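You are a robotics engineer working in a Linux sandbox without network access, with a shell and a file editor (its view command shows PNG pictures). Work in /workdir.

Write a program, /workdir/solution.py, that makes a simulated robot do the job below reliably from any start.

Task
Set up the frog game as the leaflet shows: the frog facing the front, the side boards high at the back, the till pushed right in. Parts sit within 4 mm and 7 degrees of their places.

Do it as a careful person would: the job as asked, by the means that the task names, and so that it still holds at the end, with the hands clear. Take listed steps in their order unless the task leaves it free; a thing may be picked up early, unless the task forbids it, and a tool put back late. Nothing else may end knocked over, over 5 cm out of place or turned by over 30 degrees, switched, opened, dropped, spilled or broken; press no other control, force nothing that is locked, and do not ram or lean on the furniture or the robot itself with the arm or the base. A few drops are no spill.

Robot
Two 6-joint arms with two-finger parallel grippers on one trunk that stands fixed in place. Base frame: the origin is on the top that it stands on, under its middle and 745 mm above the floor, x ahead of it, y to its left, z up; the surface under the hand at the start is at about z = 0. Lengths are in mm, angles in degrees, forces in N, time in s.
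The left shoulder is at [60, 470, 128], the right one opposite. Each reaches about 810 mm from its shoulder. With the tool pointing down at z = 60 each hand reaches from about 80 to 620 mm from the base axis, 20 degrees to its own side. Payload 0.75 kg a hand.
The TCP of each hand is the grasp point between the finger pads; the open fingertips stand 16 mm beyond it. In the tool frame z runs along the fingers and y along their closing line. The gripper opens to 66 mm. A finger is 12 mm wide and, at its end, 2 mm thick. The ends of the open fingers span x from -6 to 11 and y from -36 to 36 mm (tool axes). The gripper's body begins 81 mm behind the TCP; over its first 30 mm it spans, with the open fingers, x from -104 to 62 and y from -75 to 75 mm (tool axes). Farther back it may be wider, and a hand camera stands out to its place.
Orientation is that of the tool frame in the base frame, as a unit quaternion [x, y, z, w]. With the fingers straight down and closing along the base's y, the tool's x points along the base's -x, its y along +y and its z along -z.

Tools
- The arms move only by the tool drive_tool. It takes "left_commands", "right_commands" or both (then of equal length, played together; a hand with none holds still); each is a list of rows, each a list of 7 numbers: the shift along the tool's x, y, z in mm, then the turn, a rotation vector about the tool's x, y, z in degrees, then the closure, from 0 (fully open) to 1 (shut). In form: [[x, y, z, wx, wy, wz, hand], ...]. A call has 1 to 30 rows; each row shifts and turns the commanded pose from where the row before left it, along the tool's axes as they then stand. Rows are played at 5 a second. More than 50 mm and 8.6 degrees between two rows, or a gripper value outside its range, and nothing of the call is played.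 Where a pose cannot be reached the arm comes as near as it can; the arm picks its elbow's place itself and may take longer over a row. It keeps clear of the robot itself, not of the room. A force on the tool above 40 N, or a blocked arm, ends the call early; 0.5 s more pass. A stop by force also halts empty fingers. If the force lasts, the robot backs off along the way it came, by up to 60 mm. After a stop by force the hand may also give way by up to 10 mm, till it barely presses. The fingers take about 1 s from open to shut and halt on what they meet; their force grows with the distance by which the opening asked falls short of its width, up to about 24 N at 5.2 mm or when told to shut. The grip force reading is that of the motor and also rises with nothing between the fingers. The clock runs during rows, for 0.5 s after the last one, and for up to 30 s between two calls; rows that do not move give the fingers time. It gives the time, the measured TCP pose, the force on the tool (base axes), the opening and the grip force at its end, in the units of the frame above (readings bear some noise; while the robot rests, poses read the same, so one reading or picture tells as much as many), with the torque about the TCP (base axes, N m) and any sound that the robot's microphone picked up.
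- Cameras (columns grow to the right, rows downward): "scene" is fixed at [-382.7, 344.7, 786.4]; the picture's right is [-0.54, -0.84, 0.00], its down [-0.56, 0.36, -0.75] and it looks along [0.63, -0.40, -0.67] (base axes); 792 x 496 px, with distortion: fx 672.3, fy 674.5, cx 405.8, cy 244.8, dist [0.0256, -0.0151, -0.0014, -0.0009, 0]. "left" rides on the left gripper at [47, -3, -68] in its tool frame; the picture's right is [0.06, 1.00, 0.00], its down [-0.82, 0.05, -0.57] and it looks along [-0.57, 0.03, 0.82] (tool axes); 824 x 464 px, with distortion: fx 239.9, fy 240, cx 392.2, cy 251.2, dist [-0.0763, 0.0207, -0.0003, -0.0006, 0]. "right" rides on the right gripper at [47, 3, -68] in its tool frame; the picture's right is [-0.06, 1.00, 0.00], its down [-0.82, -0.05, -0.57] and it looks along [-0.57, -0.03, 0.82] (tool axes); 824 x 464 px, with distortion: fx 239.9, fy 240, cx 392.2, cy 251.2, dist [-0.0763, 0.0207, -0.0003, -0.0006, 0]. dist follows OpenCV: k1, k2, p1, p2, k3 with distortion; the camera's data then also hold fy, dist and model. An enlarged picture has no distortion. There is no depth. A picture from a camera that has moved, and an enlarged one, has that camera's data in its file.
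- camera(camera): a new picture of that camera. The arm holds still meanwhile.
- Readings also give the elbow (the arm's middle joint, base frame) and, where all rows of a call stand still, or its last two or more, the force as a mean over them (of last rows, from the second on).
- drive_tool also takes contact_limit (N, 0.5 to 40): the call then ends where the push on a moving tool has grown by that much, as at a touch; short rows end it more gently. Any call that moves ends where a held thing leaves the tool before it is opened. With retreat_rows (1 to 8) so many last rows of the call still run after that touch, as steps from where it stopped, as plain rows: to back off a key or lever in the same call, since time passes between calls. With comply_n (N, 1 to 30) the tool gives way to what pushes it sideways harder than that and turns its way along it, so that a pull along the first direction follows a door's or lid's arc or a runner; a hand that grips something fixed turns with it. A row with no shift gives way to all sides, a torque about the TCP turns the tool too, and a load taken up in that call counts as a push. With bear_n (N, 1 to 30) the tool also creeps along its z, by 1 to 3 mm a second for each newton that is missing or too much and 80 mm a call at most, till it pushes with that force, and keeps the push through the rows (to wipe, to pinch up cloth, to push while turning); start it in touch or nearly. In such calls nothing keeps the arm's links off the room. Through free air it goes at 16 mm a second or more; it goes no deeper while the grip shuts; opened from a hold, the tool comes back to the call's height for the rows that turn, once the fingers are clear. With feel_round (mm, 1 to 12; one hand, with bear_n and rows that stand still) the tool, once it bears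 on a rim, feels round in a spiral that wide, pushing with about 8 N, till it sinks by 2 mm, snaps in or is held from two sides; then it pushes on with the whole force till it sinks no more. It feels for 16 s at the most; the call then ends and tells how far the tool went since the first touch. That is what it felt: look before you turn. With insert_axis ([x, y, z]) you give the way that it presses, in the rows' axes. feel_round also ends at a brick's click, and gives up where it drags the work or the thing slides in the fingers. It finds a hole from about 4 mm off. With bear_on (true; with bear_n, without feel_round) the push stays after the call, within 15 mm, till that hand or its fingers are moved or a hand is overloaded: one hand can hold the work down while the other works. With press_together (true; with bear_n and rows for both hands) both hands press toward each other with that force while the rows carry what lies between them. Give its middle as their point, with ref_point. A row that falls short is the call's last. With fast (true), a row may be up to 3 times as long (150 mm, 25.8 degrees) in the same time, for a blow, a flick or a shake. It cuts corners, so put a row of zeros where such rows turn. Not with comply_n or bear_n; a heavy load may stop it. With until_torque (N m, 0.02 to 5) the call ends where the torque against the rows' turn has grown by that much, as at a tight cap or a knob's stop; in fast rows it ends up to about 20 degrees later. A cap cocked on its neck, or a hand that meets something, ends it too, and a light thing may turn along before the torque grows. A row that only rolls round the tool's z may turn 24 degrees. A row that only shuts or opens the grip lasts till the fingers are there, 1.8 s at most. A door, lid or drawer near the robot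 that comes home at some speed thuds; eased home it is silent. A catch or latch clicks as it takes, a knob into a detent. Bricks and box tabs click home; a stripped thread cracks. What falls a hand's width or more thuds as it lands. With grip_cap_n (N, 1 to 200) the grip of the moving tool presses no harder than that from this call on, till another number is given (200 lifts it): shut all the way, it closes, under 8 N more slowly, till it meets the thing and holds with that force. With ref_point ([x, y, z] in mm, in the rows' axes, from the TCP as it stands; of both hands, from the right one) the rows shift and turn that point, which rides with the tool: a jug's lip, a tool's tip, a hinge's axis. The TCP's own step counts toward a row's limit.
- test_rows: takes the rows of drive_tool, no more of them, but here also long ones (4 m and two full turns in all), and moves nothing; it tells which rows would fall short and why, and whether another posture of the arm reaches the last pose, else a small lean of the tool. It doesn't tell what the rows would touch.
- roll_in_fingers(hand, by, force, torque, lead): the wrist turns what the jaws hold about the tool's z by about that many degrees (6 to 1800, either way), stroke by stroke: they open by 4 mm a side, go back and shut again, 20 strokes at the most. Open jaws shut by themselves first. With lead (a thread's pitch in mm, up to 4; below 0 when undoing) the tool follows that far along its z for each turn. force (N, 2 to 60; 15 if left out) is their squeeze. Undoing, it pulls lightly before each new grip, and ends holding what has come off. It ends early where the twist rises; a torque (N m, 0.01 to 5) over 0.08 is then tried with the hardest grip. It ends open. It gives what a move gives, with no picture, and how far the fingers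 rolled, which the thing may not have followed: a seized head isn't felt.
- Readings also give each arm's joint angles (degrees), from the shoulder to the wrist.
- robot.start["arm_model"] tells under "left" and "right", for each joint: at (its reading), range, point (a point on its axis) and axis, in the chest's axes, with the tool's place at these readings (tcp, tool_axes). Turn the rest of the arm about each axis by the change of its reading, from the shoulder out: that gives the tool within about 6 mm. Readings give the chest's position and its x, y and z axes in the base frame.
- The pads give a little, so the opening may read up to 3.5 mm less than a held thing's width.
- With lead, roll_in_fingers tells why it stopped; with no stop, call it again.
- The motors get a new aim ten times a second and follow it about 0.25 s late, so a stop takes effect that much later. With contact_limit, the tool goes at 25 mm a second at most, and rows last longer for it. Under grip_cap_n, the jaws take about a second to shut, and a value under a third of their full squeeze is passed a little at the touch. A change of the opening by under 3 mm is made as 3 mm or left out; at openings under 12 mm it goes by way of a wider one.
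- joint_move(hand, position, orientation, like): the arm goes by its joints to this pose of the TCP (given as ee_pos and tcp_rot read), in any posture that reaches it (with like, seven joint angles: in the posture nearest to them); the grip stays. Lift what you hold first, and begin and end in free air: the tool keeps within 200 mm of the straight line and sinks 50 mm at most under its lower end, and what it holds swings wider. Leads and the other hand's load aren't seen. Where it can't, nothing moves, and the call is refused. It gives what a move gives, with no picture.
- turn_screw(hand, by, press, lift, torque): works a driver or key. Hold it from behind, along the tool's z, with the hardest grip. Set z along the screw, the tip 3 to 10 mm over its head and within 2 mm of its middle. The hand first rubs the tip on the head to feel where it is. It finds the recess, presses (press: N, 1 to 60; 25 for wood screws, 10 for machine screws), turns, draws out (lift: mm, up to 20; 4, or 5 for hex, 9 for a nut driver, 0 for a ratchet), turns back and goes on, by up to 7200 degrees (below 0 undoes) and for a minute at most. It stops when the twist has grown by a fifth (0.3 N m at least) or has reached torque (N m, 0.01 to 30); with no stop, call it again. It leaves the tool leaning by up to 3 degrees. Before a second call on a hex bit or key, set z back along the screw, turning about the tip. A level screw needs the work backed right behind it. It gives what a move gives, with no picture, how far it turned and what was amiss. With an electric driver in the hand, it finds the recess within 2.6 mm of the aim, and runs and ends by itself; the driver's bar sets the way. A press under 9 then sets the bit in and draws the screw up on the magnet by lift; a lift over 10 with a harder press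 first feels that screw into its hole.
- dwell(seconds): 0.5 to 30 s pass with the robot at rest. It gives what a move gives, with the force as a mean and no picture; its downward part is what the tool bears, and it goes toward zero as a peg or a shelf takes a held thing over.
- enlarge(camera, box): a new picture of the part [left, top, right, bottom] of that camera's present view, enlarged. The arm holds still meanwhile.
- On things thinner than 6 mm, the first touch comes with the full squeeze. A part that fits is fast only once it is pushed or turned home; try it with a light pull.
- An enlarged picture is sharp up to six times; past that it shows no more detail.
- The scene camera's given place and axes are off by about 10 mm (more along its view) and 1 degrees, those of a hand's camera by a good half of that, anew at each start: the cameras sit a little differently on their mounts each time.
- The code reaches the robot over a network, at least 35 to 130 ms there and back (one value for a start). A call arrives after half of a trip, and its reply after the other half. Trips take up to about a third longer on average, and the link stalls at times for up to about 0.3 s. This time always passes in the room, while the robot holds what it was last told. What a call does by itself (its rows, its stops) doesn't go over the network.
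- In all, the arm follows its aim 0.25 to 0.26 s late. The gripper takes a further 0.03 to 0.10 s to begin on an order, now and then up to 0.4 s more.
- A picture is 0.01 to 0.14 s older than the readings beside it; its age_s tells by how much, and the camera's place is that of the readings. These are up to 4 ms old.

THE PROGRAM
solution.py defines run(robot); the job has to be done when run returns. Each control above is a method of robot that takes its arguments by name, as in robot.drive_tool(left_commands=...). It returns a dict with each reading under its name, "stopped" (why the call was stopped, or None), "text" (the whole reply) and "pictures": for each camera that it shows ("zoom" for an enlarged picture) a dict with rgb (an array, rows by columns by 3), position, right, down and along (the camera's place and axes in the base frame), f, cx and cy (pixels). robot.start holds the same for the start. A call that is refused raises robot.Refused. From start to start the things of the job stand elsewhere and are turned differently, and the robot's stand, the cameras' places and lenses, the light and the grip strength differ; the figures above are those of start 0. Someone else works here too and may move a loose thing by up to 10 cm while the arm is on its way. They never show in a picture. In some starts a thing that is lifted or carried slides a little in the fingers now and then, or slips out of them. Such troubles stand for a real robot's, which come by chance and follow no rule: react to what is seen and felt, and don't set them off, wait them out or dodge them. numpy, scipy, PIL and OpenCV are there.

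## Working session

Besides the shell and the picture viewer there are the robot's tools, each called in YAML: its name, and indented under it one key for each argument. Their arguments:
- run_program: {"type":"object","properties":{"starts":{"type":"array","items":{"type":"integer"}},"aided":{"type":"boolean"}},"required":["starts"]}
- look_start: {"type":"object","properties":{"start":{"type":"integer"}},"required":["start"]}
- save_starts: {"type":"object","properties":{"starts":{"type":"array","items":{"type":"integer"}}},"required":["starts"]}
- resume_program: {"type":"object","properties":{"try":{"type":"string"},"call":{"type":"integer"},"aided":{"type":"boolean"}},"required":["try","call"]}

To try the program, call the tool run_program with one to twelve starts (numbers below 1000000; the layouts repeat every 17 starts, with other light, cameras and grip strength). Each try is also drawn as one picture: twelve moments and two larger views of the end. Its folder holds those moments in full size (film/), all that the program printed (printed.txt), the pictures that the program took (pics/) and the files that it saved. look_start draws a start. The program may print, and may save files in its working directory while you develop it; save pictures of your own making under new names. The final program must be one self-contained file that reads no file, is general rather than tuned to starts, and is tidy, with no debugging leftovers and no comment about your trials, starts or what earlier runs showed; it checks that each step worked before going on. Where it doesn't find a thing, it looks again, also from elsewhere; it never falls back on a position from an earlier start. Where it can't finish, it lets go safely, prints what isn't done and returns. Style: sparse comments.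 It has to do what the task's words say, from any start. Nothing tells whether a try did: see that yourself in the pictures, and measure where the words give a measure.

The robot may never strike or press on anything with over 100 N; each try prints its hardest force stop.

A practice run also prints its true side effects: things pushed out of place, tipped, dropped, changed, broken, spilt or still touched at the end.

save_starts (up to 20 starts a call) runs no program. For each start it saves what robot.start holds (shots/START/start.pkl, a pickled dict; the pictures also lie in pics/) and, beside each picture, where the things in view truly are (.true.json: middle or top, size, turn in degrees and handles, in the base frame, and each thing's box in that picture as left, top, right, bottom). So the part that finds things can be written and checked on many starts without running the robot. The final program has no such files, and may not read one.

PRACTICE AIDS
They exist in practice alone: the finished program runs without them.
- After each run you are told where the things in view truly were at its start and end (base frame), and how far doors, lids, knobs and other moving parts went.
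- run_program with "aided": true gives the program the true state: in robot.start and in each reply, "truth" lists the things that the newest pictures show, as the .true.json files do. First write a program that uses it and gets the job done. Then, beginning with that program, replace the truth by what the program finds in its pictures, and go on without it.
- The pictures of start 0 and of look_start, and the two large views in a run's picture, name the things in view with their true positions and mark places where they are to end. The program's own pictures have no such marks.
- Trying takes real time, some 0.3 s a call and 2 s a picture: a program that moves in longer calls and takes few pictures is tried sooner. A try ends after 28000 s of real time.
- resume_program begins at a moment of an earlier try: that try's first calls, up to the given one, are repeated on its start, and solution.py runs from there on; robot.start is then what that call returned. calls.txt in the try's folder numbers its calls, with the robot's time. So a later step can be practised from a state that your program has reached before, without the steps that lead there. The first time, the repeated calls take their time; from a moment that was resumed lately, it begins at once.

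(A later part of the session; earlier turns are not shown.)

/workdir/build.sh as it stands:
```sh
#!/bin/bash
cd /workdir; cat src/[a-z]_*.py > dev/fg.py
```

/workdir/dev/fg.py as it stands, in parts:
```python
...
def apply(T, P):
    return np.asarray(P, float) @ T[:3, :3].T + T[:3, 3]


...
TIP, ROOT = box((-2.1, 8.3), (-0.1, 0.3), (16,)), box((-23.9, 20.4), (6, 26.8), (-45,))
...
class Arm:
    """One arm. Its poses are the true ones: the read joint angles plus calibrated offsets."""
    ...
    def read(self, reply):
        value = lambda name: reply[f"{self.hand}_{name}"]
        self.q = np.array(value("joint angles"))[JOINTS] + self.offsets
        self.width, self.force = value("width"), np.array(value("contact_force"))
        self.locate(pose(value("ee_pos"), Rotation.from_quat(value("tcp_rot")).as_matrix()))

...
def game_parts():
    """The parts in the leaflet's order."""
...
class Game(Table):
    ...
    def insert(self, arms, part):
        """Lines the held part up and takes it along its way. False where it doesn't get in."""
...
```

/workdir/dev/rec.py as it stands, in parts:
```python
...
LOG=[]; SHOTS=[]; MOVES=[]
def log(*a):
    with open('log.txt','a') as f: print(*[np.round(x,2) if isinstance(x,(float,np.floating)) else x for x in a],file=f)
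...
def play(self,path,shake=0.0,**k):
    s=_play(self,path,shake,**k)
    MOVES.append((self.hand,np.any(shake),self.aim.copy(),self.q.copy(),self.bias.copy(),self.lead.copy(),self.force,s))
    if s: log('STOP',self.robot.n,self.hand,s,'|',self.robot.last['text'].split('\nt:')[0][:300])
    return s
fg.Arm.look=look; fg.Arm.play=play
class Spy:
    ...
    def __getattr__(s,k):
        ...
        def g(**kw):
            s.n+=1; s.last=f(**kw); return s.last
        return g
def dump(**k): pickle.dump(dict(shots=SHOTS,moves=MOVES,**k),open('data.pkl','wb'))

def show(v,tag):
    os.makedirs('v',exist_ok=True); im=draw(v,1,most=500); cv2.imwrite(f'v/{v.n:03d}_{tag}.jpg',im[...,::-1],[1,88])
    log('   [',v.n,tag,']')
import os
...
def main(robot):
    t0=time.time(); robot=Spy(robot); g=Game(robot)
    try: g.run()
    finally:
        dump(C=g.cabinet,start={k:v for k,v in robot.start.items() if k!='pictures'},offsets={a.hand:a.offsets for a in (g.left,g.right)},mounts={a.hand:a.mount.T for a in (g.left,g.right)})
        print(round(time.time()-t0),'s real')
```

```bash
cd /workdir; cat src/e_arm.py src/f_calibrate.py
```

```text
# ---------------------------------------------------------------- the arms

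JOINTS = [0, 1, 3, 4, 5, 6]
OPEN = 66.0


class Trouble(Exception):
    """A step has not worked."""


class Arm:
    """One arm. Its poses are the true ones: the read joint angles plus calibrated offsets."""

    def __init__(self, robot, hand):
        start, model = robot.start, robot.start["arm_model"][hand]
        self.robot, self.hand, self.side = robot, hand, 1 if hand == "left" else -1
        chest = from_axes(start["chest position"], start["chest axes"])
        self.links, last = [], np.eye(4)
        for j in JOINTS:
            axis = Rotation.align_vectors([model["axis"][j]], [[0, 0, 1]])[0].as_matrix()
            joint = chest @ pose(model["point"][j], axis)
            self.links.append(inv(last) @ joint @ flat(0, 0, -model["at"][j]))
            last = joint
        self.links.append(inv(last) @ chest @ from_axes(model["tcp"], model["tool_axes"]))
        self.home, self.limits = np.array(model["at"])[JOINTS], np.array(model["range"])[JOINTS]
        self.misreadings = [Frame(np.eye(4), [1e-3] * 5 + [2.5]) for _ in JOINTS]
        self.offsets, self.bias, self.lead = np.zeros(6), np.zeros(6), np.zeros(6)
        self.opening, self.command = OPEN, None
        self.held, self.grasp, self.hold = None, None, None
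        self.read(start)
        self.aim = self.q
        self.given_mount = inv(self.read_pose) @ camera_pose(start["pictures"][hand])
        self.mount = Frame(self.given_mount, (5, 0.6))

    def frames(self, q):
        out = [np.eye(4)]
        for link, angle in zip(self.links, np.r_[q, 0]):
            out.append(out[-1] @ link @ flat(0, 0, angle))
        return np.array(out[1:])

    def fk(self, q):
        return self.frames(q)[-1]

    def ik(self, T, q):
        for _ in range(40):
            F = self.frames(q)
            axes = F[:6, :3, 2]
            J = np.c_[np.radians(np.cross(axes, F[6, :3, 3] - F[:6, :3, 3])), 4 * axes].T
            miss = np.r_[T[:3, 3] - F[6, :3, 3], 4 * to_vec(T @ inv(F[6]))[3:]]
            if norm(miss) < 1e-3:
                break
            step = np.linalg.solve(J.T @ J + 1e-3 * np.eye(6), J.T @ miss)
            q = q + step / max(1, np.abs(step).max() / 20)
        return q

    def solve(self, T):
        """The joint angles for a pose, or None where the arm doesn't reach it with ease."""
        rolled = T @ turn(z=yaw_of(inv(T) @ self.fk(self.home)))
        q = wrap(self.ik(T, self.ik(rolled, self.home)))
        F = self.frames(q)
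        free = np.minimum(q - self.offsets - self.limits[:, 0], self.limits[:, 1] - q + self.offsets).min()
        if norm(to_vec(inv(T) @ F[6])) < 0.1 and free > 4 and norm(F[4, :3, 3] - F[1, :3, 3]) < 598:
            return q

    def bearing(self, p):
        d = np.subtract(p[:2], self.links[0][:2, 3])
        return np.degrees(np.arctan2(d[1], d[0]))

    def gaze(self, target, distance, yaw, lean=0.0):
        """The pose that has the target in the clear part of the picture. At yaw 0 it looks out along the arm."""
        bearing = self.bearing(target)
        T = down(0, 0, 0, bearing + self.side * yaw, lean)
        T = shift(*(target - apply(T, np.array([47, 0, -68]) + distance * np.array([-0.24, 0, 0.97])))) @ T
        for _ in range(12):
            if self.solve(T) is not None:
                break
            T = shift(*apply(flat(0, 0, bearing), (-15, 0, 0))) @ T
        return T

    def read(self, reply):
        value = lambda name: reply[f"{self.hand}_{name}"]
        self.q = np.array(value("joint angles"))[JOINTS] + self.offsets
        self.width, self.force = value("width"), np.array(value("contact_force"))
        self.locate(pose(value("ee_pos"), Rotation.from_quat(value("tcp_rot")).as_matrix()))

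    def locate(self, read_pose):
        self.read_pose = read_pose
        self.q = self.ik(read_pose, self.q - self.offsets) + self.offsets
        self.T = self.fk(self.q)

    def adopt_calibration(self):
        change = np.array([to_vec(f.T)[5] for f in self.misreadings]) - self.offsets
        self.offsets, self.aim, self.q = self.offsets + change, self.aim + change, self.q + change
        self.T = self.fk(self.q)

    def chain(self):
        """The frames that lead to the tool, with each joint's offset free."""
        frames = []
        for link, angle, misreading in zip(self.links, self.q - self.offsets, self.misreadings):
            frames += [Frame(link @ flat(0, 0, angle)), misreading]
        return frames + [Frame(self.links[-1])]

    def order(self, q):
        """The pose to command for these joint angles, allowing for the joints' sag and friction."""
        F = self.frames(q)
        load = np.array([0.7, 0.95, 0.45]) @ np.cross(F[1, :3, 2], F[[2, 4, 6], :3, 3] - F[1, :3, 3])[:, 2]
        sag = np.array([0, -0.00142 * load, 0.4, 0, 0, 0])
        friction = np.array([0.13, 0.2 + 0.0007 * abs(load), 0.38, 0.11, 0.16, 0.19])
        return self.fk(q - self.offsets - sag + self.bias + self.lead * friction)

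    def anchor(self):
        """Rows are steps from the commanded pose, so that pose has to be set outright first."""
        self.aim, self.lead, self.bias = self.q, np.zeros(6), np.zeros(6)
        self.command = self.order(self.aim)
        try:
            self.read(self.robot.joint_move(hand=self.hand, position=self.command[:3, 3].tolist(),
                                            orientation=Rotation.from_matrix(self.command[:3, :3]).as_quat().tolist()))
        except self.robot.Refused:
            self.command = self.read_pose

    def play(self, path):
        """Runs through joint angles, a row each."""
        rows = []
        for q in path:
            self.lead, self.aim = np.clip(self.lead + 10 * (q - self.aim), -1, 1), q
            step = inv(self.command) @ self.order(q)
            size = to_vec(step)
            for left in range(int(max(norm(size[:3]) / 45, norm(size[3:]) / 8)) + 1, 0, -1):
                row = to_vec(step) / left
                step, self.command = inv(to_pose(row)) @ step, self.command @ to_pose(row)
                rows.append(row.tolist() + [float(1 - self.opening / OPEN)])
        for k in range(0, len(rows), 30):
            reply = self.robot.drive_tool(**{self.hand + "_commands": rows[k:k + 30]})
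            self.read(reply)
            if reply["stopped"] or "out of reach" in reply["text"]:
                self.anchor()
                raise Trouble(f"the {self.hand} arm was stopped: {reply['stopped'] or 'out of reach'}")
        if self.held and not self.holds():
            raise Trouble(f"the {self.held.name} has slipped out of the fingers")

    def holds(self):
        return max(self.grasp.width - 6, 0.8) < self.width < self.grasp.width + 3

    def reach(self, goal):
        q = self.solve(goal)
        if q is None:
            raise Trouble(f"the {self.hand} arm does not reach")
        return q

    def line(self, goal, step, start=None):
        """Joint angles along a straight line of the TCP, starting and ending gently."""
        a, b = self.aim if start is None else start, self.reach(goal)
        p, d = self.fk(a)[:3, 3], goal[:3, 3] - self.fk(a)[:3, 3]
        n = int(1.5 * max(norm(d), 5 * np.abs(b - a).max()) / step) + 1
        path = []
        for s in 0.5 - 0.5 * np.cos(np.pi * np.arange(1, n + 1) / n):
            q = a + s * (b - a)
            path.append(self.ik(pose(p + s * d, self.fk(q)[:3, :3]), q))
        return path + [b]

    def go(self, goal, step=35):
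        self.play(self.line(goal, step))

    def approach(self, goal, points=((0, 0, 0),), tolerance=1.5):
        """Comes down to the goal, again and again, learning the joints' sag, till points of the tool are in place."""
        # Every joint moves on the way down, so friction always holds it back by the same amount.
        above = self.reach(shift(z=20) @ goal) + [0.6, 0, 0, 0.6, 0, 0.6]
        for attempt in range(4):
            if attempt:
                self.bias = self.bias + 0.7 * (self.aim - self.q)
            self.play(self.line(self.fk(above), 20) + self.line(goal, 6, above))
            miss = apply(self.T, points) - apply(goal, points)
            log("  approach", miss.ravel())
            if norm(miss[:, :2]).max() < tolerance and np.abs(miss[:, 2]).max() < 2:
                break

    def grip(self, opening):
        self.opening = opening
        self.play([self.aim] * 7)

    def body(self, opening=None):
        """Points on the hand, and on what it holds, in the tool's frame."""
        half = (max(self.width, self.opening) if opening is None else opening) / 2
        points = [HAND] + [(FINGER + (0, half, 0)) * (1, s, 1) for s in (-1, 1)]
        return np.vstack(points + ([apply(self.hold, self.held.model.skin)] if self.held else []))

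    def things(self, T=None):
        """The hand, its load and the forearm as models with their poses, with the tool at T."""
        T = self.T if T is None else T
        elbow, wrist = self.frames(self.ik(T, self.q) if self.solve(T) is None else self.solve(T))[[2, 4], :3, 3]
        cube = box(*[(-35, 35)] * 3)
        things = [(BODY, T), (finger_model(self.width), T), (obstacle(np.vstack([cube + elbow, cube + wrist])), np.eye(4))]
        return things + ([(self.held.model, T @ self.hold)] if self.held else [])

    def look(self):
        picture = self.robot.camera(camera=self.hand)["pictures"][self.hand]
        self.locate(camera_pose(picture) @ inv(self.given_mount))
        view = View(picture, [Frame(self.T, (0.7, 0.15)), Frame(self.mount.T)])
        view.add(finger_model(self.width), view.chain[:1], fitted=False)
        view.balance()
        return view


# ---------------------------------------------------------------- calibration

ON_TABLE = (30, 30, 0.4, 0.15, 0.15, 20)


def best_fit(views, frame, starts, reaches, most=150):
    """Fits from each start of one frame and keeps the best. Returns the share of edge points met."""
    frames = {f for v in views for f in v.chain + [f for _, chain, _ in v.things for f in chain]}
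    before, results = {f: f.T for f in frames}, []
    for T in starts:
        for f in frames:
            f.T = before[f]
        frame.T = frame.prior = T
        met = fit(views, reaches, most).values()
        results.append((sum(share * n for share, n in met) / (sum(n for _, n in met) + 10), {f: f.T for f in frames}))
    share, poses = max(results, key=lambda r: r[0])
    for f in frames:
        f.T = poses[f]
    frame.prior = frame.T
    return share


def calibrate_mount(arm):
    """Finds where the camera really sits, from the fingers in its picture."""
    view = View(arm.robot.start["pictures"][arm.hand], [arm.mount]).add(finger_model(arm.width), [])
    starts = [shift(*d) @ arm.mount.T for d in np.vstack([np.zeros(3), 8 * np.eye(3), -8 * np.eye(3)])]
    if best_fit([view], arm.mount, starts, (30, 20, 12, 8, 5, 3, 2)) < 0.6:
        raise Trouble(f"the {arm.hand} camera does not show its fingers")


def find_cabinet(arm):
    for target in ((210, 0), (280, 40 * arm.side), (180, 120 * arm.side), (330, 150 * arm.side)):
        arm.go(arm.gaze(np.r_[target, TOP], 300, 120, 10))
        view = arm.look()
        guesses = [T for _, T in search(view, CABINET, seeds=1)]
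        cabinet = Frame(np.eye(4), (30, 4))
        view.add(CABINET, [cabinet])
        if guesses and best_fit([view], cabinet, guesses + [T @ turn(z=180) for T in guesses], (25, 15, 10, 6, 3, 2)) > 0.55:
            return cabinet.T
    raise Trouble("the cabinet was not found")


def calibrate(arms):
    """Finds the joints' offsets from many views of the cabinet. Returns the cabinet's pose."""
    cabinet, views = None, []
    for arm in arms:
        calibrate_mount(arm)
        arm.anchor()
        park(arm)
    for arm in arms:
        if cabinet is None:
            T = find_cabinet(arm)
            cabinet = Frame(flat(*T[:2, 3], yaw_of(T)), (1e3, 1e3, 0.3, 0.05, 0.05, 1e3))
        own = []
        for distance, yaw, lean, opening in ((280, 120, 10, 66), (190, 70, 10, 20), (200, 0, -10, 66),
                                            (260, -30, -35, 10), (200, -80, 0, 66), (190, 150, -10, 40)):
            goal = arm.gaze(apply(cabinet.T, (0, 0, TOP)), distance, yaw, lean)
            if arm.solve(goal) is None:
                continue
            arm.opening = opening
            arm.go(goal)
            arm.grip(opening)
            view = arm.look()
            slack = Frame(np.eye(4), (30, 4))
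            tool = arm.chain() + [slack]
            view.chain = [Frame(arm.T), slack, Frame(arm.mount.T)]
            view.things = [(view.things[0][0], view.chain[:2], False), (CABINET, [Frame(cabinet.T)], True)]
            starts = [shift(*d) for d in ((0, 0, 0), (20, 0, 0), (-20, 0, 0), (0, 20, 0), (0, -20, 0))]
            share = best_fit([view], slack, starts, (25, 15, 10, 6, 3, 2))
            if share > 0.55:
                slack.prior, slack.sigma = np.eye(4), np.repeat((0.3, 0.08), 3)
                view.chain = tool + [arm.mount]
                view.things = [(view.things[0][0], tool, True), (CABINET, [cabinet], True)]
                own.append(view)
                fit(views + own, (3, 2), 200)
                for a in arms:
                    a.adopt_calibration()
        if len(own) < 3:
            raise Trouble(f"the {arm.hand} camera could not be calibrated")
        views += own
        park(arm)
    fit(views, (3, 2, 2))
    for arm in arms:
        arm.adopt_calibration()
        log(arm.hand, arm.offsets)
    log("slack", np.array([to_vec(v.chain[-2].T) for v in views]).std(0))
    return cabinet.T


def park(arm):
    arm.go(down(230, 340 * arm.side, 240))
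```

```bash
cd /workdir; cat src/g_parts.py src/h_table.py
```

```text
# ---------------------------------------------------------------- the parts, their grasps and their ways in

LEANS = (0, 10, -10, 20, -20, 30, -30, 40, -40)


class Grasp:
    """A tool pose in a part's frame, the width that the jaws meet there, and how little it is liked."""

    def __init__(self, T, width, opening, cost):
        self.T, self.width, self.opening, self.cost = T, width, opening, cost


def grasps(model, point, depth, yaws, width, opening, cost=0.0, leans=LEANS):
    """Grasps from above with the pads on the point and the fingertips depth beyond it."""
    poses = [(down(*point, yaw, lean) @ shift(-3, 0, depth - 16 - 0.07 * abs(lean)), lean) for yaw in yaws for lean in leans]
    return [Grasp(T, width, opening, cost + 0.3 * abs(lean)) for T, lean in poses
            if BODY.distance(apply(inv(T), model.skin)) > 6]


class Part:
    """seat: its place on the cabinet. way: the poses by which it gets there, from the seat.

    keys: its points that have to meet the cabinet. rest: how it stands before the job.
    """

    def __init__(self, name, model, hand, seat, way, keys, grasps, rest=np.eye(4), twofold=True):
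        self.name, self.model, self.hand, self.way, self.grasps, self.rest = name, model, hand, way, grasps, rest
        self.seats = [seat, seat @ turn(z=180)][:1 + twofold]
        self.seat, self.keys = seat, np.array(keys, float)
        self.yaws = range(0, 180 if twofold else 360, 15)
        self.T, self.seated, self.passing = None, False, None


def board(name, model, hand, seat, slot, grasps):
    """One end goes in first and is brought up to the end of its slot; then the other end fits."""
    end = model.bounds[1, 0]
    tilted = lambda x, z: shift(end + x, 0, z) @ turn(y=np.degrees(6 / end)) @ shift(-end)
    way = [tilted(-3, 38), tilted(-3, 25), tilted(2.5, 25), shift(1, 0, 22), shift(z=-2)]
    return Part(name, model, hand, seat, way, [(-end, 0, 0), (end, 0, 0)], grasps, shift(0, slot, 9), model is BACK)


def game_parts():
    """The parts in the leaflet's order."""
    ends = lambda x: [(-x, 0, 0), (x, 0, 0)]
    lowered = lambda *heights: [shift(z=z) for z in heights]
    along, across = (90, -90), (0, 180)
    frog = Part("frog", FROG, "right", shift(0, 35, TOP), lowered(17, 4.5, -2), ends(20),
                grasps(FROG, (0, 0, 7), 4, along, 54, 66), twofold=False)
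    wheel = Part("paddle wheel", WHEEL, "right", shift(0, -60, TOP + 24), lowered(27, 15, 6, -2), ends(21),
                 grasps(WHEEL, (0, 0, 0), 9, along, 58, 66) + grasps(WHEEL, (0, 0, 0), 12, across, 29, 48, 15),
                 shift(z=14.5))
    bridges = [Part(f"{side} bridge", BRIDGE, "right", shift(x, -60, TOP), lowered(17, 4.5, -2), ends(29),
                    grasps(BRIDGE, (0, 0, 37), 19, across, 18, 40)) for side, x in (("left", -85), ("right", 85))]
    back = board("back board", BACK, "left", shift(0, 100.2, TOP), -42,
                 [g for x in (0, -30, 30) for g in grasps(BACK, (x, 0, 101 - 0.1 * abs(x)), 14, across, 6, 26, 0.3 * abs(x))])
    right = board("right side board", SIDE, "right", flat(131.1, 0, 90, TOP), 0,
                  grasps(SIDE, (-36, 0, 40), 13, [180], 6, 26, leans=(30, 35, 40)))
    right.passing = grasps(SIDE, (64, 0, 61), 14, [0], 6, 26, leans=(15, 20))
    left = board("left side board", SIDE, "left", flat(-131.1, 0, 90, TOP), 42, grasps(SIDE, (8, 0, 49), 14, across, 6, 26))
    till = Part("till", TILL, "right", shift(0, -110, 7), [shift(0, y, z) for y, z in ((-93, 4.5), (-72, 4.5), (-31, 2))],
                [(-48, 84, 0), (48, 84, 0)],
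                grasps(TILL, (20, -2, 30), 12, across, 12, 26) + grasps(TILL, (46, 18, 27), 12, along, 4, 20, 5),
                twofold=False)
    return [frog, wheel, *bridges, back, right, left, till]


# ---------------------------------------------------------------- what is where, and getting about

def room(things, P):
    return min(model.distance(apply(inv(T), P), 60) for model, T in things)


def crowding(clearance, wanted=15):
    return 3 * max(wanted - clearance, 0) + 30 * max(2 - clearance, 0)


def level(T):
    return flat(*T[:2, 3], yaw_of(T))


class Table:
    """Keeps track of the things on the table, and moves the arms among them."""

    def __init__(self, robot):
        self.right, self.left = Arm(robot, "right"), Arm(robot, "left")
        self.cabinet = self.leaflet = self.rack = None
        self.parts = game_parts()
        self.boards, self.till = self.parts[4:7], self.parts[7]

    def other(self, arm):
        return self.left if arm is self.right else self.right

    def lying(self, but=None):
        return [p for p in self.parts if p.T is not None and p not in (but, self.left.held, self.right.held)]

    def things(self, but=None):
        """Models and poses of all that stands on the table."""
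        fixed = [(CABINET, self.cabinet), (MAST, np.eye(4)), (LEAFLET, self.leaflet), (RACK, self.rack)]
        return [t for t in fixed if t[1] is not None] + [(p.model, p.T) for p in self.lying(but)]

    def obstacles(self, but=None):
        return self.things(but) + [(ARM_FOOT, shift(*a.links[0][:2, 3])) for a in (self.left, self.right)]

    def move_cabinet(self, T):
        for part in self.parts:
            if part.seated:
                part.T = T @ inv(self.cabinet) @ part.T
        self.cabinet = T

    def travel(self, arm, goal):
        """Goes to the goal over whatever is in the way."""
        start, body, things = arm.fk(arm.aim), arm.body(), self.obstacles() + self.other(arm).things()
        lifted = lambda T, z: shift(z=max(0, z - T[2, 3])) @ T
        near = norm(start[:2, 3] - goal[:2, 3]) < 30 and norm(to_vec(inv(start) @ goal)[3:]) < 15
        ways = []
        for z in np.arange(min(start[2, 3], goal[2, 3]), 330, 20):
            a, b = lifted(start, z), lifted(goal, z)
            if arm.solve(b) is not None and (z <= start[2, 3] or arm.solve(a) is not None):
                path = arm.line(b, 40, arm.ik(a, arm.aim))
                ways.append((min(room(things, apply(arm.fk(q), body)) for q in path), a, b))
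                if ways[-1][0] >= 25 or near:
                    break
        if not ways:
            raise Trouble(f"the {arm.hand} arm does not reach")
        clearance, *stops = next(w for w in ways if w[0] >= max(w[0] for w in ways) - 2)
        log("  travel", arm.hand, goal[:3, 3].round(), "z", stops[0][2, 3], "room", clearance)
        path = [arm.aim]
        for T in (*stops, goal):
            if norm(to_vec(inv(arm.fk(path[-1])) @ T)) > 0.05:
                path += arm.line(T, 35, path[-1])
        arm.play(path)

    def park(self, arm):
        self.travel(arm, down(230, 340 * arm.side, 240))

    def watch(self, arm, part, T, axis, things=()):
        """Brings the camera to where it sees the part at T well, as nearly along the axis as may be."""
        P = apply(T, part.model.skin)
        target = (apply(T, part.keys).mean(0) + P.mean(0)) / 2
        things = self.obstacles(part) + list(things)
        arm.opening, options = 40, []
        for yaw in range(-160, 161, 20):
            for lean in (-45, -30, -10, 25, 50):
                goal = arm.gaze(target, 170 + 0.4 * np.ptp(part.model.bounds[:, 0]), yaw, lean)
                if arm.solve(goal) is None:
                    continue
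                camera = goal @ arm.mount.T
                eye, (x, y, z) = camera[:3, 3], apply(inv(camera), P).T
                seen = (np.abs(x) < 1.3 * z) & (y > -0.9 * z) & (y < -0.12 * z)
                for model, at in things:
                    if model not in (part.model, ARM_FOOT):
                        seen &= model.cast(apply(inv(at), eye), (P - eye) @ at[:3, :3])[0] > 0.98
                cost = crowding(room(things, apply(goal, arm.body())), 50) + 0.05 * abs(yaw)
                options.append((cost - 100 * seen.mean() * (0.4 + abs(unit(target - eye) @ axis)), yaw, lean, goal))
        for cost, yaw, lean, goal in sorted(options, key=lambda o: o[0])[:3]:
            log("  watch", arm.hand, cost, yaw, lean)
            try:
                return self.travel(arm, goal)
            except Trouble:
                continue
        raise Trouble(f"the {arm.hand} camera cannot get a view of the {part.name}")

    # ------------------------------------------------------------ looking

    def look(self, arm, but=None):
        """A picture in which the known things hide what lies behind them."""
        view = arm.look()
        for model, T in self.things(but) + self.other(arm).things():
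            if model is not RACK:
                view.add(model, [Frame(T)], fitted=False)
        return view

    def spot(self, view, model, rests, yaws, near=None):
        """The pose at which the picture shows this model on the table, or None."""
        def allowed(p):
            return -50 < p[0] < 600 and abs(p[1]) < 600 and (near is None or norm(p[:2] - near[:2]) < 160)

        found = []
        for cover, T in search(view, model, rests, yaws, allowed):
            if cover > 0.08 and sum(norm(T[:2, 3] - other[:2, 3]) < 25 for _, _, other in found) < 3:
                frame = Frame(T, ON_TABLE)
                view.add(model, [frame])
                met = best_fit([view], frame, [T], (12, 8, 4, 3, 2), 200)
                view.things.pop()
                found.append((cover + 2 * met, met, frame.T))
        found.sort(key=lambda f: -f[0])
        log("  spot", [(round(float(s), 2), T[:2, 3].round()) for s, _, T in found[:4]])
        return found[0][2] if found and found[0][0] > 1.55 else None

    def survey(self, wanted):
        """Looks over the table on the right till the wanted parts are found."""
        arm = self.right
        arm.opening = 40
        for target, yaw in (((330, -280), 140), ((310, -340), 30), ((170, -290), 40), ((390, -240), 60), ((260, -440), -80)):
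            missing = [p for p in wanted if p.T is None]
            if not missing:
                return
            self.travel(arm, arm.gaze(np.r_[target, 0], 300, yaw, 10))
            view = self.look(arm)
            if self.leaflet is None:
                self.leaflet = find_leaflet(view)
                if self.leaflet is not None:
                    view.add(LEAFLET, [Frame(self.leaflet)], fitted=False)
            for part in missing:
                log(" ", part.name)
                part.T = self.spot(view, part.model, [part.rest], part.yaws)
                if part.T is not None:
                    view.add(part.model, [Frame(part.T)], fitted=False)
            show(view, "survey")

    def find_rack(self):
        """Finds the boards that still stand in their rack."""
        arm, boards = self.left, [p for p in self.boards if not p.seated]
        model = Model([Solid(apply(p.rest, p.model.points), p.model.solid_colours[0]) for p in boards[::-1]])
        self.rack, arm.opening = None, 40
        for part in boards:
            part.T = None
        for target, yaw in (((290, 240), -50), ((290, 260), 130), ((400, 280), -40), ((180, 250), -20), ((300, 380), 90)):
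            self.travel(arm, arm.gaze(np.r_[target, 40], 320, yaw, 0))
            view = self.look(arm)
            self.rack = self.spot(view, model, [np.eye(4)], range(0, 360, 10))
            if self.rack is not None:
                show(view.add(model, [Frame(self.rack)]), "rack")
                for part in boards:
                    part.T = self.rack @ part.rest
                return

    def find(self, part):
        if part in self.boards:
            self.find_rack()
        else:
            self.survey([part])
        if part.T is None:
            raise Trouble(f"the {part.name} was not found")

    def refit(self, arm, part):
        """Measures a lying part anew from where the arm stands."""
        view = self.look(arm, but=part)
        frame = Frame(part.T, ON_TABLE)
        view.add(part.model, [frame])
        met = best_fit([view], frame, [part.T], (14, 8, 4, 3, 2), 300)
        log("refit", part.name, met, to_vec(inv(part.T) @ frame.T))
        show(view, "refit")
        part.T = arm.T @ inv(view.chain[0].T) @ frame.T
        if met < 0.45:
            part.T = None
            raise Trouble(f"the {part.name} is not where it was")

    def sight(self, arms, part=None):
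        """Measures the cabinet, and a part on it or in the first arm's hand, as that arm's readings have them."""
        arm, views = arms[0], [a.look() for a in arms]
        tool, cabinet = views[0].chain[0], Frame(level(self.cabinet), (2, 2, 0.3, 0.05, 0.05, 0.7))
        for view, a in zip(views, arms):
            for p in self.lying(but=part):
                view.add(p.model, [cabinet, Frame(inv(self.cabinet) @ p.T)] if p.seated else [Frame(p.T)], False)
            view.add(MAST, [], False)
            if a is not arm:
                view.add(finger_model(arm.width), [tool]).add(BODY, [tool], False)
        if arm.held:
            slip = Frame(np.eye(4), (4, 0.3, 4, 0.7, 6, 0.7))
            chain = [tool, slip, Frame(arm.hold)]
        elif part:
            slip = Frame(np.eye(4), (3, 3))
            chain = [cabinet, Frame(inv(self.cabinet) @ part.T), slip]
        for view in views:
            view.add(CABINET, [cabinet])
            if part:
                view.add(part.model, chain)
        met = fit(views, (16, 10, 6, 3, 2, 2), 300)
        seen = arm.T @ inv(tool.T)
        log("sight", [(round(float(s), 2), n) for s, n in met.values()], "cab", to_vec(inv(self.cabinet) @ seen @ cabinet.T),
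            "slip", to_vec(slip.T) if part else "", slip.spread if part else "")
        for view in views:
            show(view, "sight")
        if met[CABINET][0] < 0.45 and met[CABINET][1] > 40:
            raise Trouble("the cabinet is not where it was")
        self.move_cabinet(seen @ cabinet.T)
        if part:
            if met[part.model][0] < 0.4:
                raise Trouble(f"the {part.name} is not where it should be")
            part.T = seen @ chained(chain)
            if arm.held:
                arm.hold = slip.T @ arm.hold
```

```bash
cd /workdir; cat src/i_game.py; cat dev/off.py dev/vz.py
```

```text
# ---------------------------------------------------------------- the job

class Game(Table):
    def plan(self, arm, part, T, choice, things=(), placing=True):
        """The grasp that leaves most room, both with the part at T and on its way into its seat."""
        things, options = list(things), []
        for grasp in choice:
            hand, take = arm.body(grasp.opening), T @ grasp.T
            if any(arm.solve(shift(z=z) @ take) is None for z in (0, 70)):
                continue
            cost = grasp.cost + crowding(room(things, apply(take, hand))) + 0.01 * abs(arm.solve(take)[5])
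            for seat in part.seats if placing else [None]:
                extra = 0
                if placing:
                    first, last = (self.cabinet @ seat @ step @ grasp.T for step in (part.way[0], part.way[-1]))
                    if any(arm.solve(G) is None for G in (shift(z=30) @ first, last)):
                        continue
                    extra = crowding(room(self.obstacles(part), np.vstack([apply(G, hand[hand[:, 2] < 0]) for G in (first, last)])))
                    extra += 0.01 * abs(arm.solve(last)[5])
                options.append((cost + extra, grasp, seat))
        if not options:
            raise Trouble(f"the {arm.hand} arm has no grasp for the {part.name}")
        cost, grasp, seat = min(options, key=lambda o: o[0])
        log("plan", part.name, cost, to_vec(inv(turn(y=180)) @ grasp.T)[3:], grasp.width)
        if placing:
            part.seat = seat
        return grasp

    def close_on(self, arm, part, grasp):
        """Shuts the fingers on the part, which they centre and square."""
        off = to_vec(inv(arm.T) @ part.T @ grasp.T)
        arm.grasp = grasp
        arm.grip(0)
        log("grasp off", off, "width", arm.width)
        if not arm.holds():
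            grasp.cost += 10
            raise Trouble(f"the {part.name} was not gripped")
        arm.held, arm.hold = part, to_pose(off * [1, 0, 1, 0, 1, 0]) @ inv(grasp.T)

    def let_go(self, arm):
        part, arm.held = arm.held, None
        part.T = arm.T @ arm.hold
        arm.grip(min(arm.grasp.opening, arm.grasp.width + 12))
        arm.go(shift(z=40) @ arm.fk(arm.aim), 15)
        arm.bias = np.zeros(6)

    def pick(self, arm, part, choice, placing=True):
        if part.T is None:
            self.find(part)
        for _ in range(4):
            before = part.T
            grasp = self.plan(arm, part, part.T, choice, self.obstacles(part), placing)
            arm.opening = grasp.opening
            self.travel(arm, shift(z=65) @ part.T @ grasp.T)
            self.refit(arm, part)
            if norm(to_vec(inv(before) @ part.T)) < 8:
                break
        arm.approach(shift(z=35) @ part.T @ grasp.T)
        self.refit(arm, part)
        arm.go(part.T @ grasp.T, 8)
        self.close_on(arm, part, grasp)
        arm.go(shift(z=50) @ arm.fk(arm.aim), 15)

    def set_down(self, arm, things=()):
        """Stands the held part on a free patch of the table."""
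        part, things = arm.held, self.obstacles() + list(things)
        now, options = arm.T @ arm.hold, []
        for x in range(180, 440, 25):
            for y in range(-180, -460, -25):
                T = flat(x, -y * arm.side, yaw_of(now)) @ part.rest
                goal = T @ inv(arm.hold)
                cost = crowding(room(things, apply(goal, arm.body())), 40) + 0.1 * norm(T[:2, 3] - now[:2, 3])
                options.append((cost, goal))
        goal = next((g for _, g in sorted(options, key=lambda o: o[0]) if arm.solve(g) is not None), None)
        if goal is None:
            raise Trouble(f"there is no room for the {part.name}")
        self.travel(arm, shift(z=45) @ goal)
        arm.go(shift(z=-2) @ goal, 8)
        self.let_go(arm)
        part.T = goal @ arm.hold

    def hand_over(self, giver, taker):
        """Passes a board from hand to hand, clear of the table's things."""
        part, things, options = giver.held, self.obstacles(), []
        for x in (440, 400, 360, 320):
            for y in (0, 50, -50):
                for z in (60, 120, 210):
                    for yaw in (90, 70, 110):
                        T = flat(x, y, yaw, z)
                        tools = (T @ inv(giver.hold), T @ part.grasps[0].T)
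                        clearance = min(room(things, apply(G, a.body())) for G, a in zip(tools, (giver, taker)))
                        options.append((crowding(clearance, 40) + 0.05 * (z + abs(y) + abs(yaw - 90)), T, tools))
        for cost, T, tools in sorted(options, key=lambda o: o[0]):
            if all(a.solve(shift(z=z) @ G) is not None for G, a in zip(tools, (giver, taker)) for z in (0, 80)):
                break
        log("meeting", cost, T[:3, 3], yaw_of(T))
        self.watch(taker, part, T, T[:3, 1], giver.things(tools[0]))
        self.travel(giver, tools[0])
        self.sight([giver, taker], part)
        giver.go(T @ inv(giver.hold), 15)
        self.sight([giver, taker], part)
        grasp = self.plan(taker, part, part.T, part.grasps, things + giver.things()[:3])
        taker.opening = grasp.opening
        self.travel(taker, shift(z=60) @ part.T @ grasp.T)
        taker.approach(shift(z=35) @ part.T @ grasp.T)
        taker.go(part.T @ grasp.T, 8)
        self.close_on(taker, part, grasp)
        self.let_go(giver)

    def off_course(self, part, step):
        """How far the part's keys are from where this step of its way wants them, in the seat's axes."""
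        return apply(inv(self.cabinet @ part.seat) @ part.T, part.keys) - apply(step, part.keys)

    def insert(self, arms, part):
        """Lines the held part up and takes it along its way. False where it doesn't get in."""
        arm = arms[0]
        tool = lambda step: self.cabinet @ part.seat @ step @ inv(arm.hold)
        for _ in range(3):
            arm.approach(tool(part.way[0]), apply(arm.hold, part.keys), 0.7)
            self.sight(arms, part)
            miss = self.off_course(part, part.way[0])
            log("lined up", miss.ravel())
            if norm(miss[:, :2]).max() < 1 and np.abs(miss[:, 2]).max() < 3:
                break
        for step in part.way[1:]:
            arm.go(tool(step), 5)
            self.sight(arms, part)
            log("step", self.off_course(part, step).ravel(), arm.force)
            if norm(self.off_course(part, step)).max() > 4.5:
                arm.go(tool(part.way[0]), 8)
                return False
        return True

    def place(self, arm, part):
        arms, T = [arm], self.cabinet @ part.seat @ part.way[0]
        if part is not self.till:
            arms.append(self.other(arm))
            tool = T @ inv(arm.hold)
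            self.watch(arms[1], part, T, tool[:3, 1], arm.things(tool) + arm.things(shift(z=30) @ tool)[:1])
        self.travel(arm, shift(z=30) @ T @ inv(arm.hold))
        self.sight(arms, part)
        if not any(self.insert(arms, part) for _ in range(4)):
            raise Trouble(f"the {part.name} does not go in")
        self.let_go(arm)
        if part is self.till:
            self.push_home(arm, part)
        else:
            self.sight(arms, part)
        miss = self.off_course(part, np.eye(4))
        log("released", miss.ravel())
        if norm(miss).max() > 3:
            raise Trouble(f"the {part.name} does not sit in its place")
        part.seated = True

    # ------------------------------------------------------------ the till

    def turned(self, angle):
        """The cabinet as it stands after a pull at its front right post has turned it by the angle."""
        return self.cabinet @ shift(-54, 35) @ turn(z=angle) @ shift(54, -35)

    def turn_cabinet(self, wanted):
        """Turns the cabinet by its front right post till wanted(), the angle still to go, is used up."""
        arm, choice = self.right, grasps(CABINET, (131.1, -84.5, TOP + 22), 10, (90, -90), 15, 32, leans=LEANS[:7])
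        options = []
        for grasp in choice:
            ends = [T @ grasp.T for T in (self.cabinet, self.turned(wanted()))]
            if all(arm.solve(shift(z=z) @ G) is not None for G in ends for z in (0, 70)):
                clearance = room(self.obstacles(), apply(ends[0], HAND))
                options.append((grasp.cost + crowding(clearance, 25) + 0.05 * max(abs(arm.solve(G)[5]) for G in ends), grasp))
        if not options:
            raise Trouble("the cabinet's post is out of reach")
        grasp = arm.grasp = min(options, key=lambda o: o[0])[1]
        arm.opening = grasp.opening
        self.travel(arm, shift(z=70) @ self.cabinet @ grasp.T)
        self.sight([arm])
        arm.approach(shift(z=40) @ self.cabinet @ grasp.T)
        arm.go(self.cabinet @ grasp.T, 8)
        arm.grip(0)
        log("post", arm.width, wanted())
        if not arm.holds():
            raise Trouble("the cabinet's post was not gripped")
        for _ in range(12):
            angle = np.clip(wanted(), -8, 8)
            if abs(angle) < 1:
                break
            post = inv(self.cabinet) @ arm.T
            motion = self.turned(angle) @ inv(self.cabinet)
            arm.go(motion @ arm.fk(arm.aim), 6)
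            self.move_cabinet(level(arm.T @ inv(post)))
            self.sight([arm])
            log("turned", angle, self.cabinet[:2, 3], yaw_of(self.cabinet), arm.force)
        arm.go(arm.T, 6)
        arm.grip(grasp.opening)
        arm.go(shift(z=70) @ arm.fk(arm.aim), 15)
        self.sight([arm])

    def clear_lane(self):
        """The robot's own mast may stand where the till has to start from; then the cabinet is turned away."""
        till, arm = self.till, self.right
        lane = np.vstack([apply(till.seat @ step, TILL.skin) for step in till.way])

        def wanted():
            return next((a for a in range(45) if MAST.distance(apply(self.turned(a), lane)) > 12), 45)

        self.park(self.left)
        if wanted() > 0:
            swept = [(CABINET, self.turned(a)) for a in np.linspace(0, wanted() + 3, 5)]
            if till.T is None:
                self.find(till)
            if room(swept, apply(till.T, TILL.skin)) < 30:
                self.pick(arm, till, till.grasps, placing=False)
                self.set_down(arm, swept)
            self.turn_cabinet(wanted)

    def push_home(self, arm, till):
        """Pushes at the till's front with the shut fingers till it meets the cabinet."""
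        arm.opening, seat, options = 0, self.cabinet @ till.seat, []
        hand = arm.body(0)
        for yaw in (0, 90, 180, -90):
            for lean in LEANS[:5]:
                tool = down(26, 0, 20, yaw, lean) @ shift(-3, 0, -16)
                P = apply(tool, hand)
                tool = shift(y=-8 - P[P[:, 2] < 42, 1].max()) @ tool
                ends = [seat @ shift(y=y) @ tool for y in (-45, 0)]
                if all(arm.solve(shift(z=z) @ G) is not None for G in ends for z in (0, 60)):
                    clearance = room(self.obstacles(till), np.vstack([apply(G, hand) for G in ends]))
                    options.append((crowding(clearance, 25) + 0.05 * abs(arm.solve(ends[1])[5]), tool))
        if not options:
            raise Trouble("the till's front is out of reach")
        tool = min(options, key=lambda o: o[0])[1]
        at = lambda y, z=0: self.cabinet @ till.seat @ shift(0, y, z) @ tool
        for beyond in (3, 6, 10):
            out = self.off_course(till, np.eye(4))[:, 1].min() - 12
            self.travel(arm, at(out, 50))
            arm.go(at(out), 10)
            arm.go(at(beyond), 4)
            log("pushed", to_vec(inv(at(0)) @ arm.T), arm.force)
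            arm.go(at(-15), 8)
            arm.go(at(-15, 50), 15)
            till.T = self.cabinet @ till.seat
            self.watch(arm, till, till.T @ shift(y=-84), np.array([0, 0, 1]))
            self.sight([arm], till)
            arm.opening = 0
            if self.off_course(till, np.eye(4))[:, 1].min() > -1.5:
                return

    # ------------------------------------------------------------ step by step

    def fit_in(self, part):
        arm = getattr(self, part.hand)
        if part is self.till:
            self.clear_lane()
        if part.passing:
            self.pick(self.other(arm), part, part.passing, placing=False)
            self.hand_over(self.other(arm), arm)
        else:
            self.pick(arm, part, part.grasps)
        self.place(arm, part)

    def recover(self):
        for arm in (self.right, self.left):
            if arm.held:
                arm.held.T = None
            arm.held = None
            arm.grip(40 if arm.width < 35 else 66)
            arm.go(shift(z=50) @ arm.T, 15)
            self.park(arm)

    def run(self):
        self.cabinet = calibrate([self.right, self.left])
        start = self.cabinet
        self.survey(self.parts[:4] + [self.till])
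        self.find_rack()
        for part in self.parts:
            log("=====", part.name)
            try:
                self.fit_in(part)
            except Trouble as trouble:
                print(part.name, trouble)
                log("TROUBLE", trouble)
                self.recover()
        log("cabinet moved", to_vec(inv(start) @ self.cabinet))
        for arm in (self.right, self.left):
            self.park(arm)
from vz import *
import fg
fg.log=lambda *a: None
class Rob: pass
def load(run):
    d=pickle.load(open(run+'/data.pkl','rb')); d['run']=run
    for s,f in zip(d['shots'],[f for f in sorted(glob.glob(run+'/pics/*.png'),key=lambda f:int(f.split('/')[-1].split('_')[0])) if '/000_' not in f]): s['file']=f
    return d
def pic(d,s): return loadpic(s['file'])
def arms(d):
    r=Rob(); r.start=dict(d['start'],pictures={h:loadpic(f"{d['run']}/pics/000_{h}.png") for h in ('left','right')})
    return {h:Arm(r,h) for h in ('right','left')}
def view(d,s,final=False):
    v=View(pic(d,s),[Frame(s['T'],(0.7,0.15)),Frame(s['mount'])]); v.add(finger_model(s['width']),v.chain[:1],False); v.balance(); return v
RUNS=sorted(glob.glob('/workdir/runs/01[45]_*'))
NAMES={'brass frog':(FROG,0,(0,2.5,0)),'paddle wheel':(WHEEL,90,(0,0,14.5)),'little bridge':(BRIDGE,0,(0,0,0)),'token till':(TILL,0,(0,-28,0)),'arched back board':(BACK,0,(0,0,9)),'sloping side board':(SIDE,0,(0,0,9)),'frog game cabinet':(CABINET,0,(0,0,0))}
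def truths(d):
    c=[t for t in d['truth'] if 'cabinet' in t['name']][0]; o=d['C'][:2,3]-c['centre'][:2]; out=[]
    for t in d['truth']:
        if t['name'] in NAMES:
            m,dy,p=NAMES[t['name']]; out.append((t['name'],m,d['C'] if m is CABINET else flat(*(o+t['centre'][:2]),t['yaw']+dy)@shift(*p)))
    return out
import sys,json,pickle,glob; sys.path.insert(0,'/workdir/dev')
from fg import *
import fg
np.set_printoptions(suppress=True,precision=2,linewidth=220)
def loadpic(path):
    p=json.load(open(path[:-4]+'.json')); p['rgb']=cv2.imread(path)[...,::-1].copy(); return p
def draw(v,scale=2,crop=None,allm=True,gain=1.0,most=1500):
    im=np.clip(v.rgb*gain,0,255).astype(np.uint8)
    x0=y0=0
    if crop is not None:
        x0,y0,x1,y1=[int(a) for a in crop]; x0=max(x0,0); y0=max(y0,0); im=im[y0:y1,x0:x1]
    im=cv2.resize(im,None,fx=scale,fy=scale,interpolation=cv2.INTER_CUBIC)
    for model,chain,fitted in v.things:
        if not (fitted or allm) or len(model.edges)==0: continue
        P,n,c,cr=v.outline(model,chain,most)
        if not len(P): continue
        uv=(v.project(apply(v.relative(chain),P))-[x0,y0]+0.5)*scale-0.5
        for u,k in zip(uv,cr):
            cv2.circle(im,(int(round(u[0]*16)),int(round(u[1]*16))),10,(0,255,255) if k else ((255,0,255) if fitted else (80,160,255)),-1,cv2.LINE_AA,4)
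    return im
def around(v,model,chain,m=12):
    uv=v.project(apply(v.relative(chain),model.points)); return np.r_[np.maximum(uv.min(0)-m,0),np.minimum(uv.max(0)+m,v.size)]
def tile(ims,cols,out='/tmp/a.png',labels=None):
    w=max(i.shape[1] for i in ims); h=max(i.shape[0] for i in ims)
    W=np.zeros((h*((len(ims)+cols-1)//cols),w*cols,3),np.uint8)
    for k,i in enumerate(ims):
        W[(k//cols)*h:(k//cols)*h+i.shape[0],(k%cols)*w:(k%cols)*w+i.shape[1]]=i
        if labels: cv2.putText(W,str(labels[k]),((k%cols)*w+4,(k//cols)*h+14),0,0.45,(255,255,0),1)
    cv2.imwrite(out,W[...,::-1])
def fitcrop(v,model,chain,size=520,**kw):
    b=around(v,model,chain); s=size/max(b[2]-b[0],b[3]-b[1],1)
    return draw(v,s,b,**kw)
```

```bash
cd /workdir; cat > solution.py <<'E'
import sys; sys.path.insert(0,'/workdir/dev')
from rec import main as run
E
python - <<'E'
import re
s=open('dev/rec.py').read()
a=s.index('def play('); b=s.index('fg.Arm.look=look')
s=s[:a]+'''def play(self,path):
    try: _play(self,path)
    except fg.Trouble as t:
        log('STOP',self.robot.n,self.hand,t,'|',self.robot.lastdrive['text'].split('\\nt:')[0][:300]); raise
    finally:
        MOVES.append((self.hand,self.robot.n,self.aim.copy(),self.q.copy(),self.bias.copy(),self.lead.copy(),self.force))
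'''+s[b:]
s=s.replace("s.n+=1; s.last=f(**kw); return s.last","s.n+=1; s.last=f(**kw)\n            if k=='drive_tool': s.lastdrive=s.last\n            if 't' in s.last: T0[0]=s.last['t']\n            return s.last")
s=s.replace("LOG=[];","T0=[0]; LOG=[];")
s=s.replace("log('   [',v.n,tag,']')","log('   [',v.n,tag,'] t',T0[0])")
s=s.replace("    finally:\n        dump(","    except Exception:\n        import traceback; log(traceback.format_exc()); raise\n    finally:\n        dump(")
open('dev/rec.py','w').write(s)
E
cat dev/rec.py; ./build.sh
cat > /tmp/x1.py <<'E'
import sys; sys.path.insert(0,'/workdir/dev')
from off import *
for p in game_parts():
    for gs in (p.grasps,p.passing or []):
        out=[]
        for g in gs:
            tips=np.vstack([(TIP+(0,g.width/2,0))*(1,s,1) for s in (-1,1)])
            z=apply(p.rest@g.T,tips)[:,2]
            out.append((int(round(g.cost)),round(z.min(),1)))
        print(p.name,len(gs),out[:12])
E
python /tmp/x1.py
```

```text
"""development recorder: patches fg with logging"""
from vz import *
import fg, time
T0=[0]; LOG=[]; SHOTS=[]; MOVES=[]
def log(*a):
    with open('log.txt','a') as f: print(*[np.round(x,2) if isinstance(x,(float,np.floating)) else x for x in a],file=f)
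fg.log=log
_look=fg.Arm.look; _play=fg.Arm.play; TAG=['']
def look(self,*a,**k):
    v=_look(self,*a,**k)
    SHOTS.append(dict(tag=TAG[0],hand=self.hand,q=self.q-self.offsets,T=self.T,mount=self.mount.T,width=self.width,truth=self.robot.last.get('truth'),n=self.robot.n))
    v.n=self.robot.n
    return v
def play(self,path):
    try: _play(self,path)
    except fg.Trouble as t:
        log('STOP',self.robot.n,self.hand,t,'|',self.robot.lastdrive['text'].split('\nt:')[0][:300]); raise
    finally:
        MOVES.append((self.hand,self.robot.n,self.aim.copy(),self.q.copy(),self.bias.copy(),self.lead.copy(),self.force))
fg.Arm.look=look; fg.Arm.play=play
class Spy:
    def __init__(s,r): s._r=r; s.start=r.start; s.Refused=r.Refused; s.n=0; s.last=r.start
    def __getattr__(s,k):
        f=getattr(s._r,k)
        def g(**kw):
            s.n+=1; s.last=f(**kw)
            if k=='drive_tool': s.lastdrive=s.last
            if 't' in s.last: T0[0]=s.last['t']
            return s.last
        return g
def dump(**k): pickle.dump(dict(shots=SHOTS,moves=MOVES,**k),open('data.pkl','wb'))

def show(v,tag):
    os.makedirs('v',exist_ok=True); im=draw(v,1,most=500); cv2.imwrite(f'v/{v.n:03d}_{tag}.jpg',im[...,::-1],[1,88])
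    log('   [',v.n,tag,'] t',T0[0])
import os
fg.show=show
def main(robot):
    t0=time.time(); robot=Spy(robot); g=Game(robot)
    try: g.run()
    except Exception:
        import traceback; log(traceback.format_exc()); raise
    finally:
        dump(C=g.cabinet,start={k:v for k,v in robot.start.items() if k!='pictures'},offsets={a.hand:a.offsets for a in (g.left,g.right)},mounts={a.hand:a.mount.T for a in (g.left,g.right)})
        print(round(time.time()-t0),'s real')
frog 18 [(0, np.float64(3.0)), (3, np.float64(2.9)), (3, np.float64(2.8)), (6, np.float64(2.8)), (6, np.float64(2.7)), (9, np.float64(2.8)), (9, np.float64(2.7)), (12, np.float64(2.8)), (12, np.float64(2.7)), (0, np.float64(3.0)), (3, np.float64(2.9)), (3, np.float64(2.8))]
frog 0 []
paddle wheel 36 [(0, np.float64(5.5)), (3, np.float64(5.4)), (3, np.float64(5.4)), (6, np.float64(5.6)), (6, np.float64(5.5)), (9, np.float64(6.0)), (9, np.float64(5.9)), (12, np.float64(6.5)), (12, np.float64(6.3)), (0, np.float64(5.5)), (3, np.float64(5.4)), (3, np.float64(5.4))]
paddle wheel 0 []
left bridge 18 [(0, np.float64(18.0)), (3, np.float64(18.1)), (3, np.float64(18.1)), (6, np.float64(18.7)), (6, np.float64(18.6)), (9, np.float64(19.8)), (9, np.float64(19.7)), (12, np.float64(21.3)), (12, np.float64(21.2)), (0, np.float64(18.0)), (3, np.float64(18.1)), (3, np.float64(18.1))]
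left bridge 0 []
right bridge 18 [(0, np.float64(18.0)), (3, np.float64(18.1)), (3, np.float64(18.1)), (6, np.float64(18.7)), (6, np.float64(18.6)), (9, np.float64(19.8)), (9, np.float64(19.7)), (12, np.float64(21.3)), (12, np.float64(21.2)), (0, np.float64(18.0)), (3, np.float64(18.1)), (3, np.float64(18.1))]
right bridge 0 []
back board 52 [(0, np.float64(96.0)), (3, np.float64(96.0)), (3, np.float64(96.0)), (6, np.float64(96.4)), (6, np.float64(96.3)), (9, np.float64(97.1)), (9, np.float64(97.0)), (12, np.float64(98.1)), (12, np.float64(98.0)), (0, np.float64(96.0)), (3, np.float64(96.0)), (3, np.float64(96.0))]
back board 0 []
right side board 3 [(9, np.float64(37.0)), (10, np.float64(37.4)), (12, np.float64(37.9))]
right side board 2 [(4, np.float64(56.2)), (6, np.float64(56.4))]
left side board 16 [(0, np.float64(44.0)), (3, np.float64(44.0)), (3, np.float64(44.0)), (6, np.float64(44.4)), (6, np.float64(44.3)), (9, np.float64(45.1)), (9, np.float64(45.0)), (12, np.float64(46.1)), (12, np.float64(46.0)), (0, np.float64(44.0)), (3, np.float64(44.0)), (3, np.float64(44.0))]
left side board 0 []
till 35 [(0, np.float64(18.0)), (3, np.float64(18.0)), (3, np.float64(18.0)), (6, np.float64(18.3)), (6, np.float64(18.2)), (9, np.float64(18.9)), (9, np.float64(18.8)), (12, np.float64(19.7)), (0, np.float64(18.0)), (3, np.float64(18.0)), (3, np.float64(18.0)), (6, np.float64(18.3))]
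till 0 []
```

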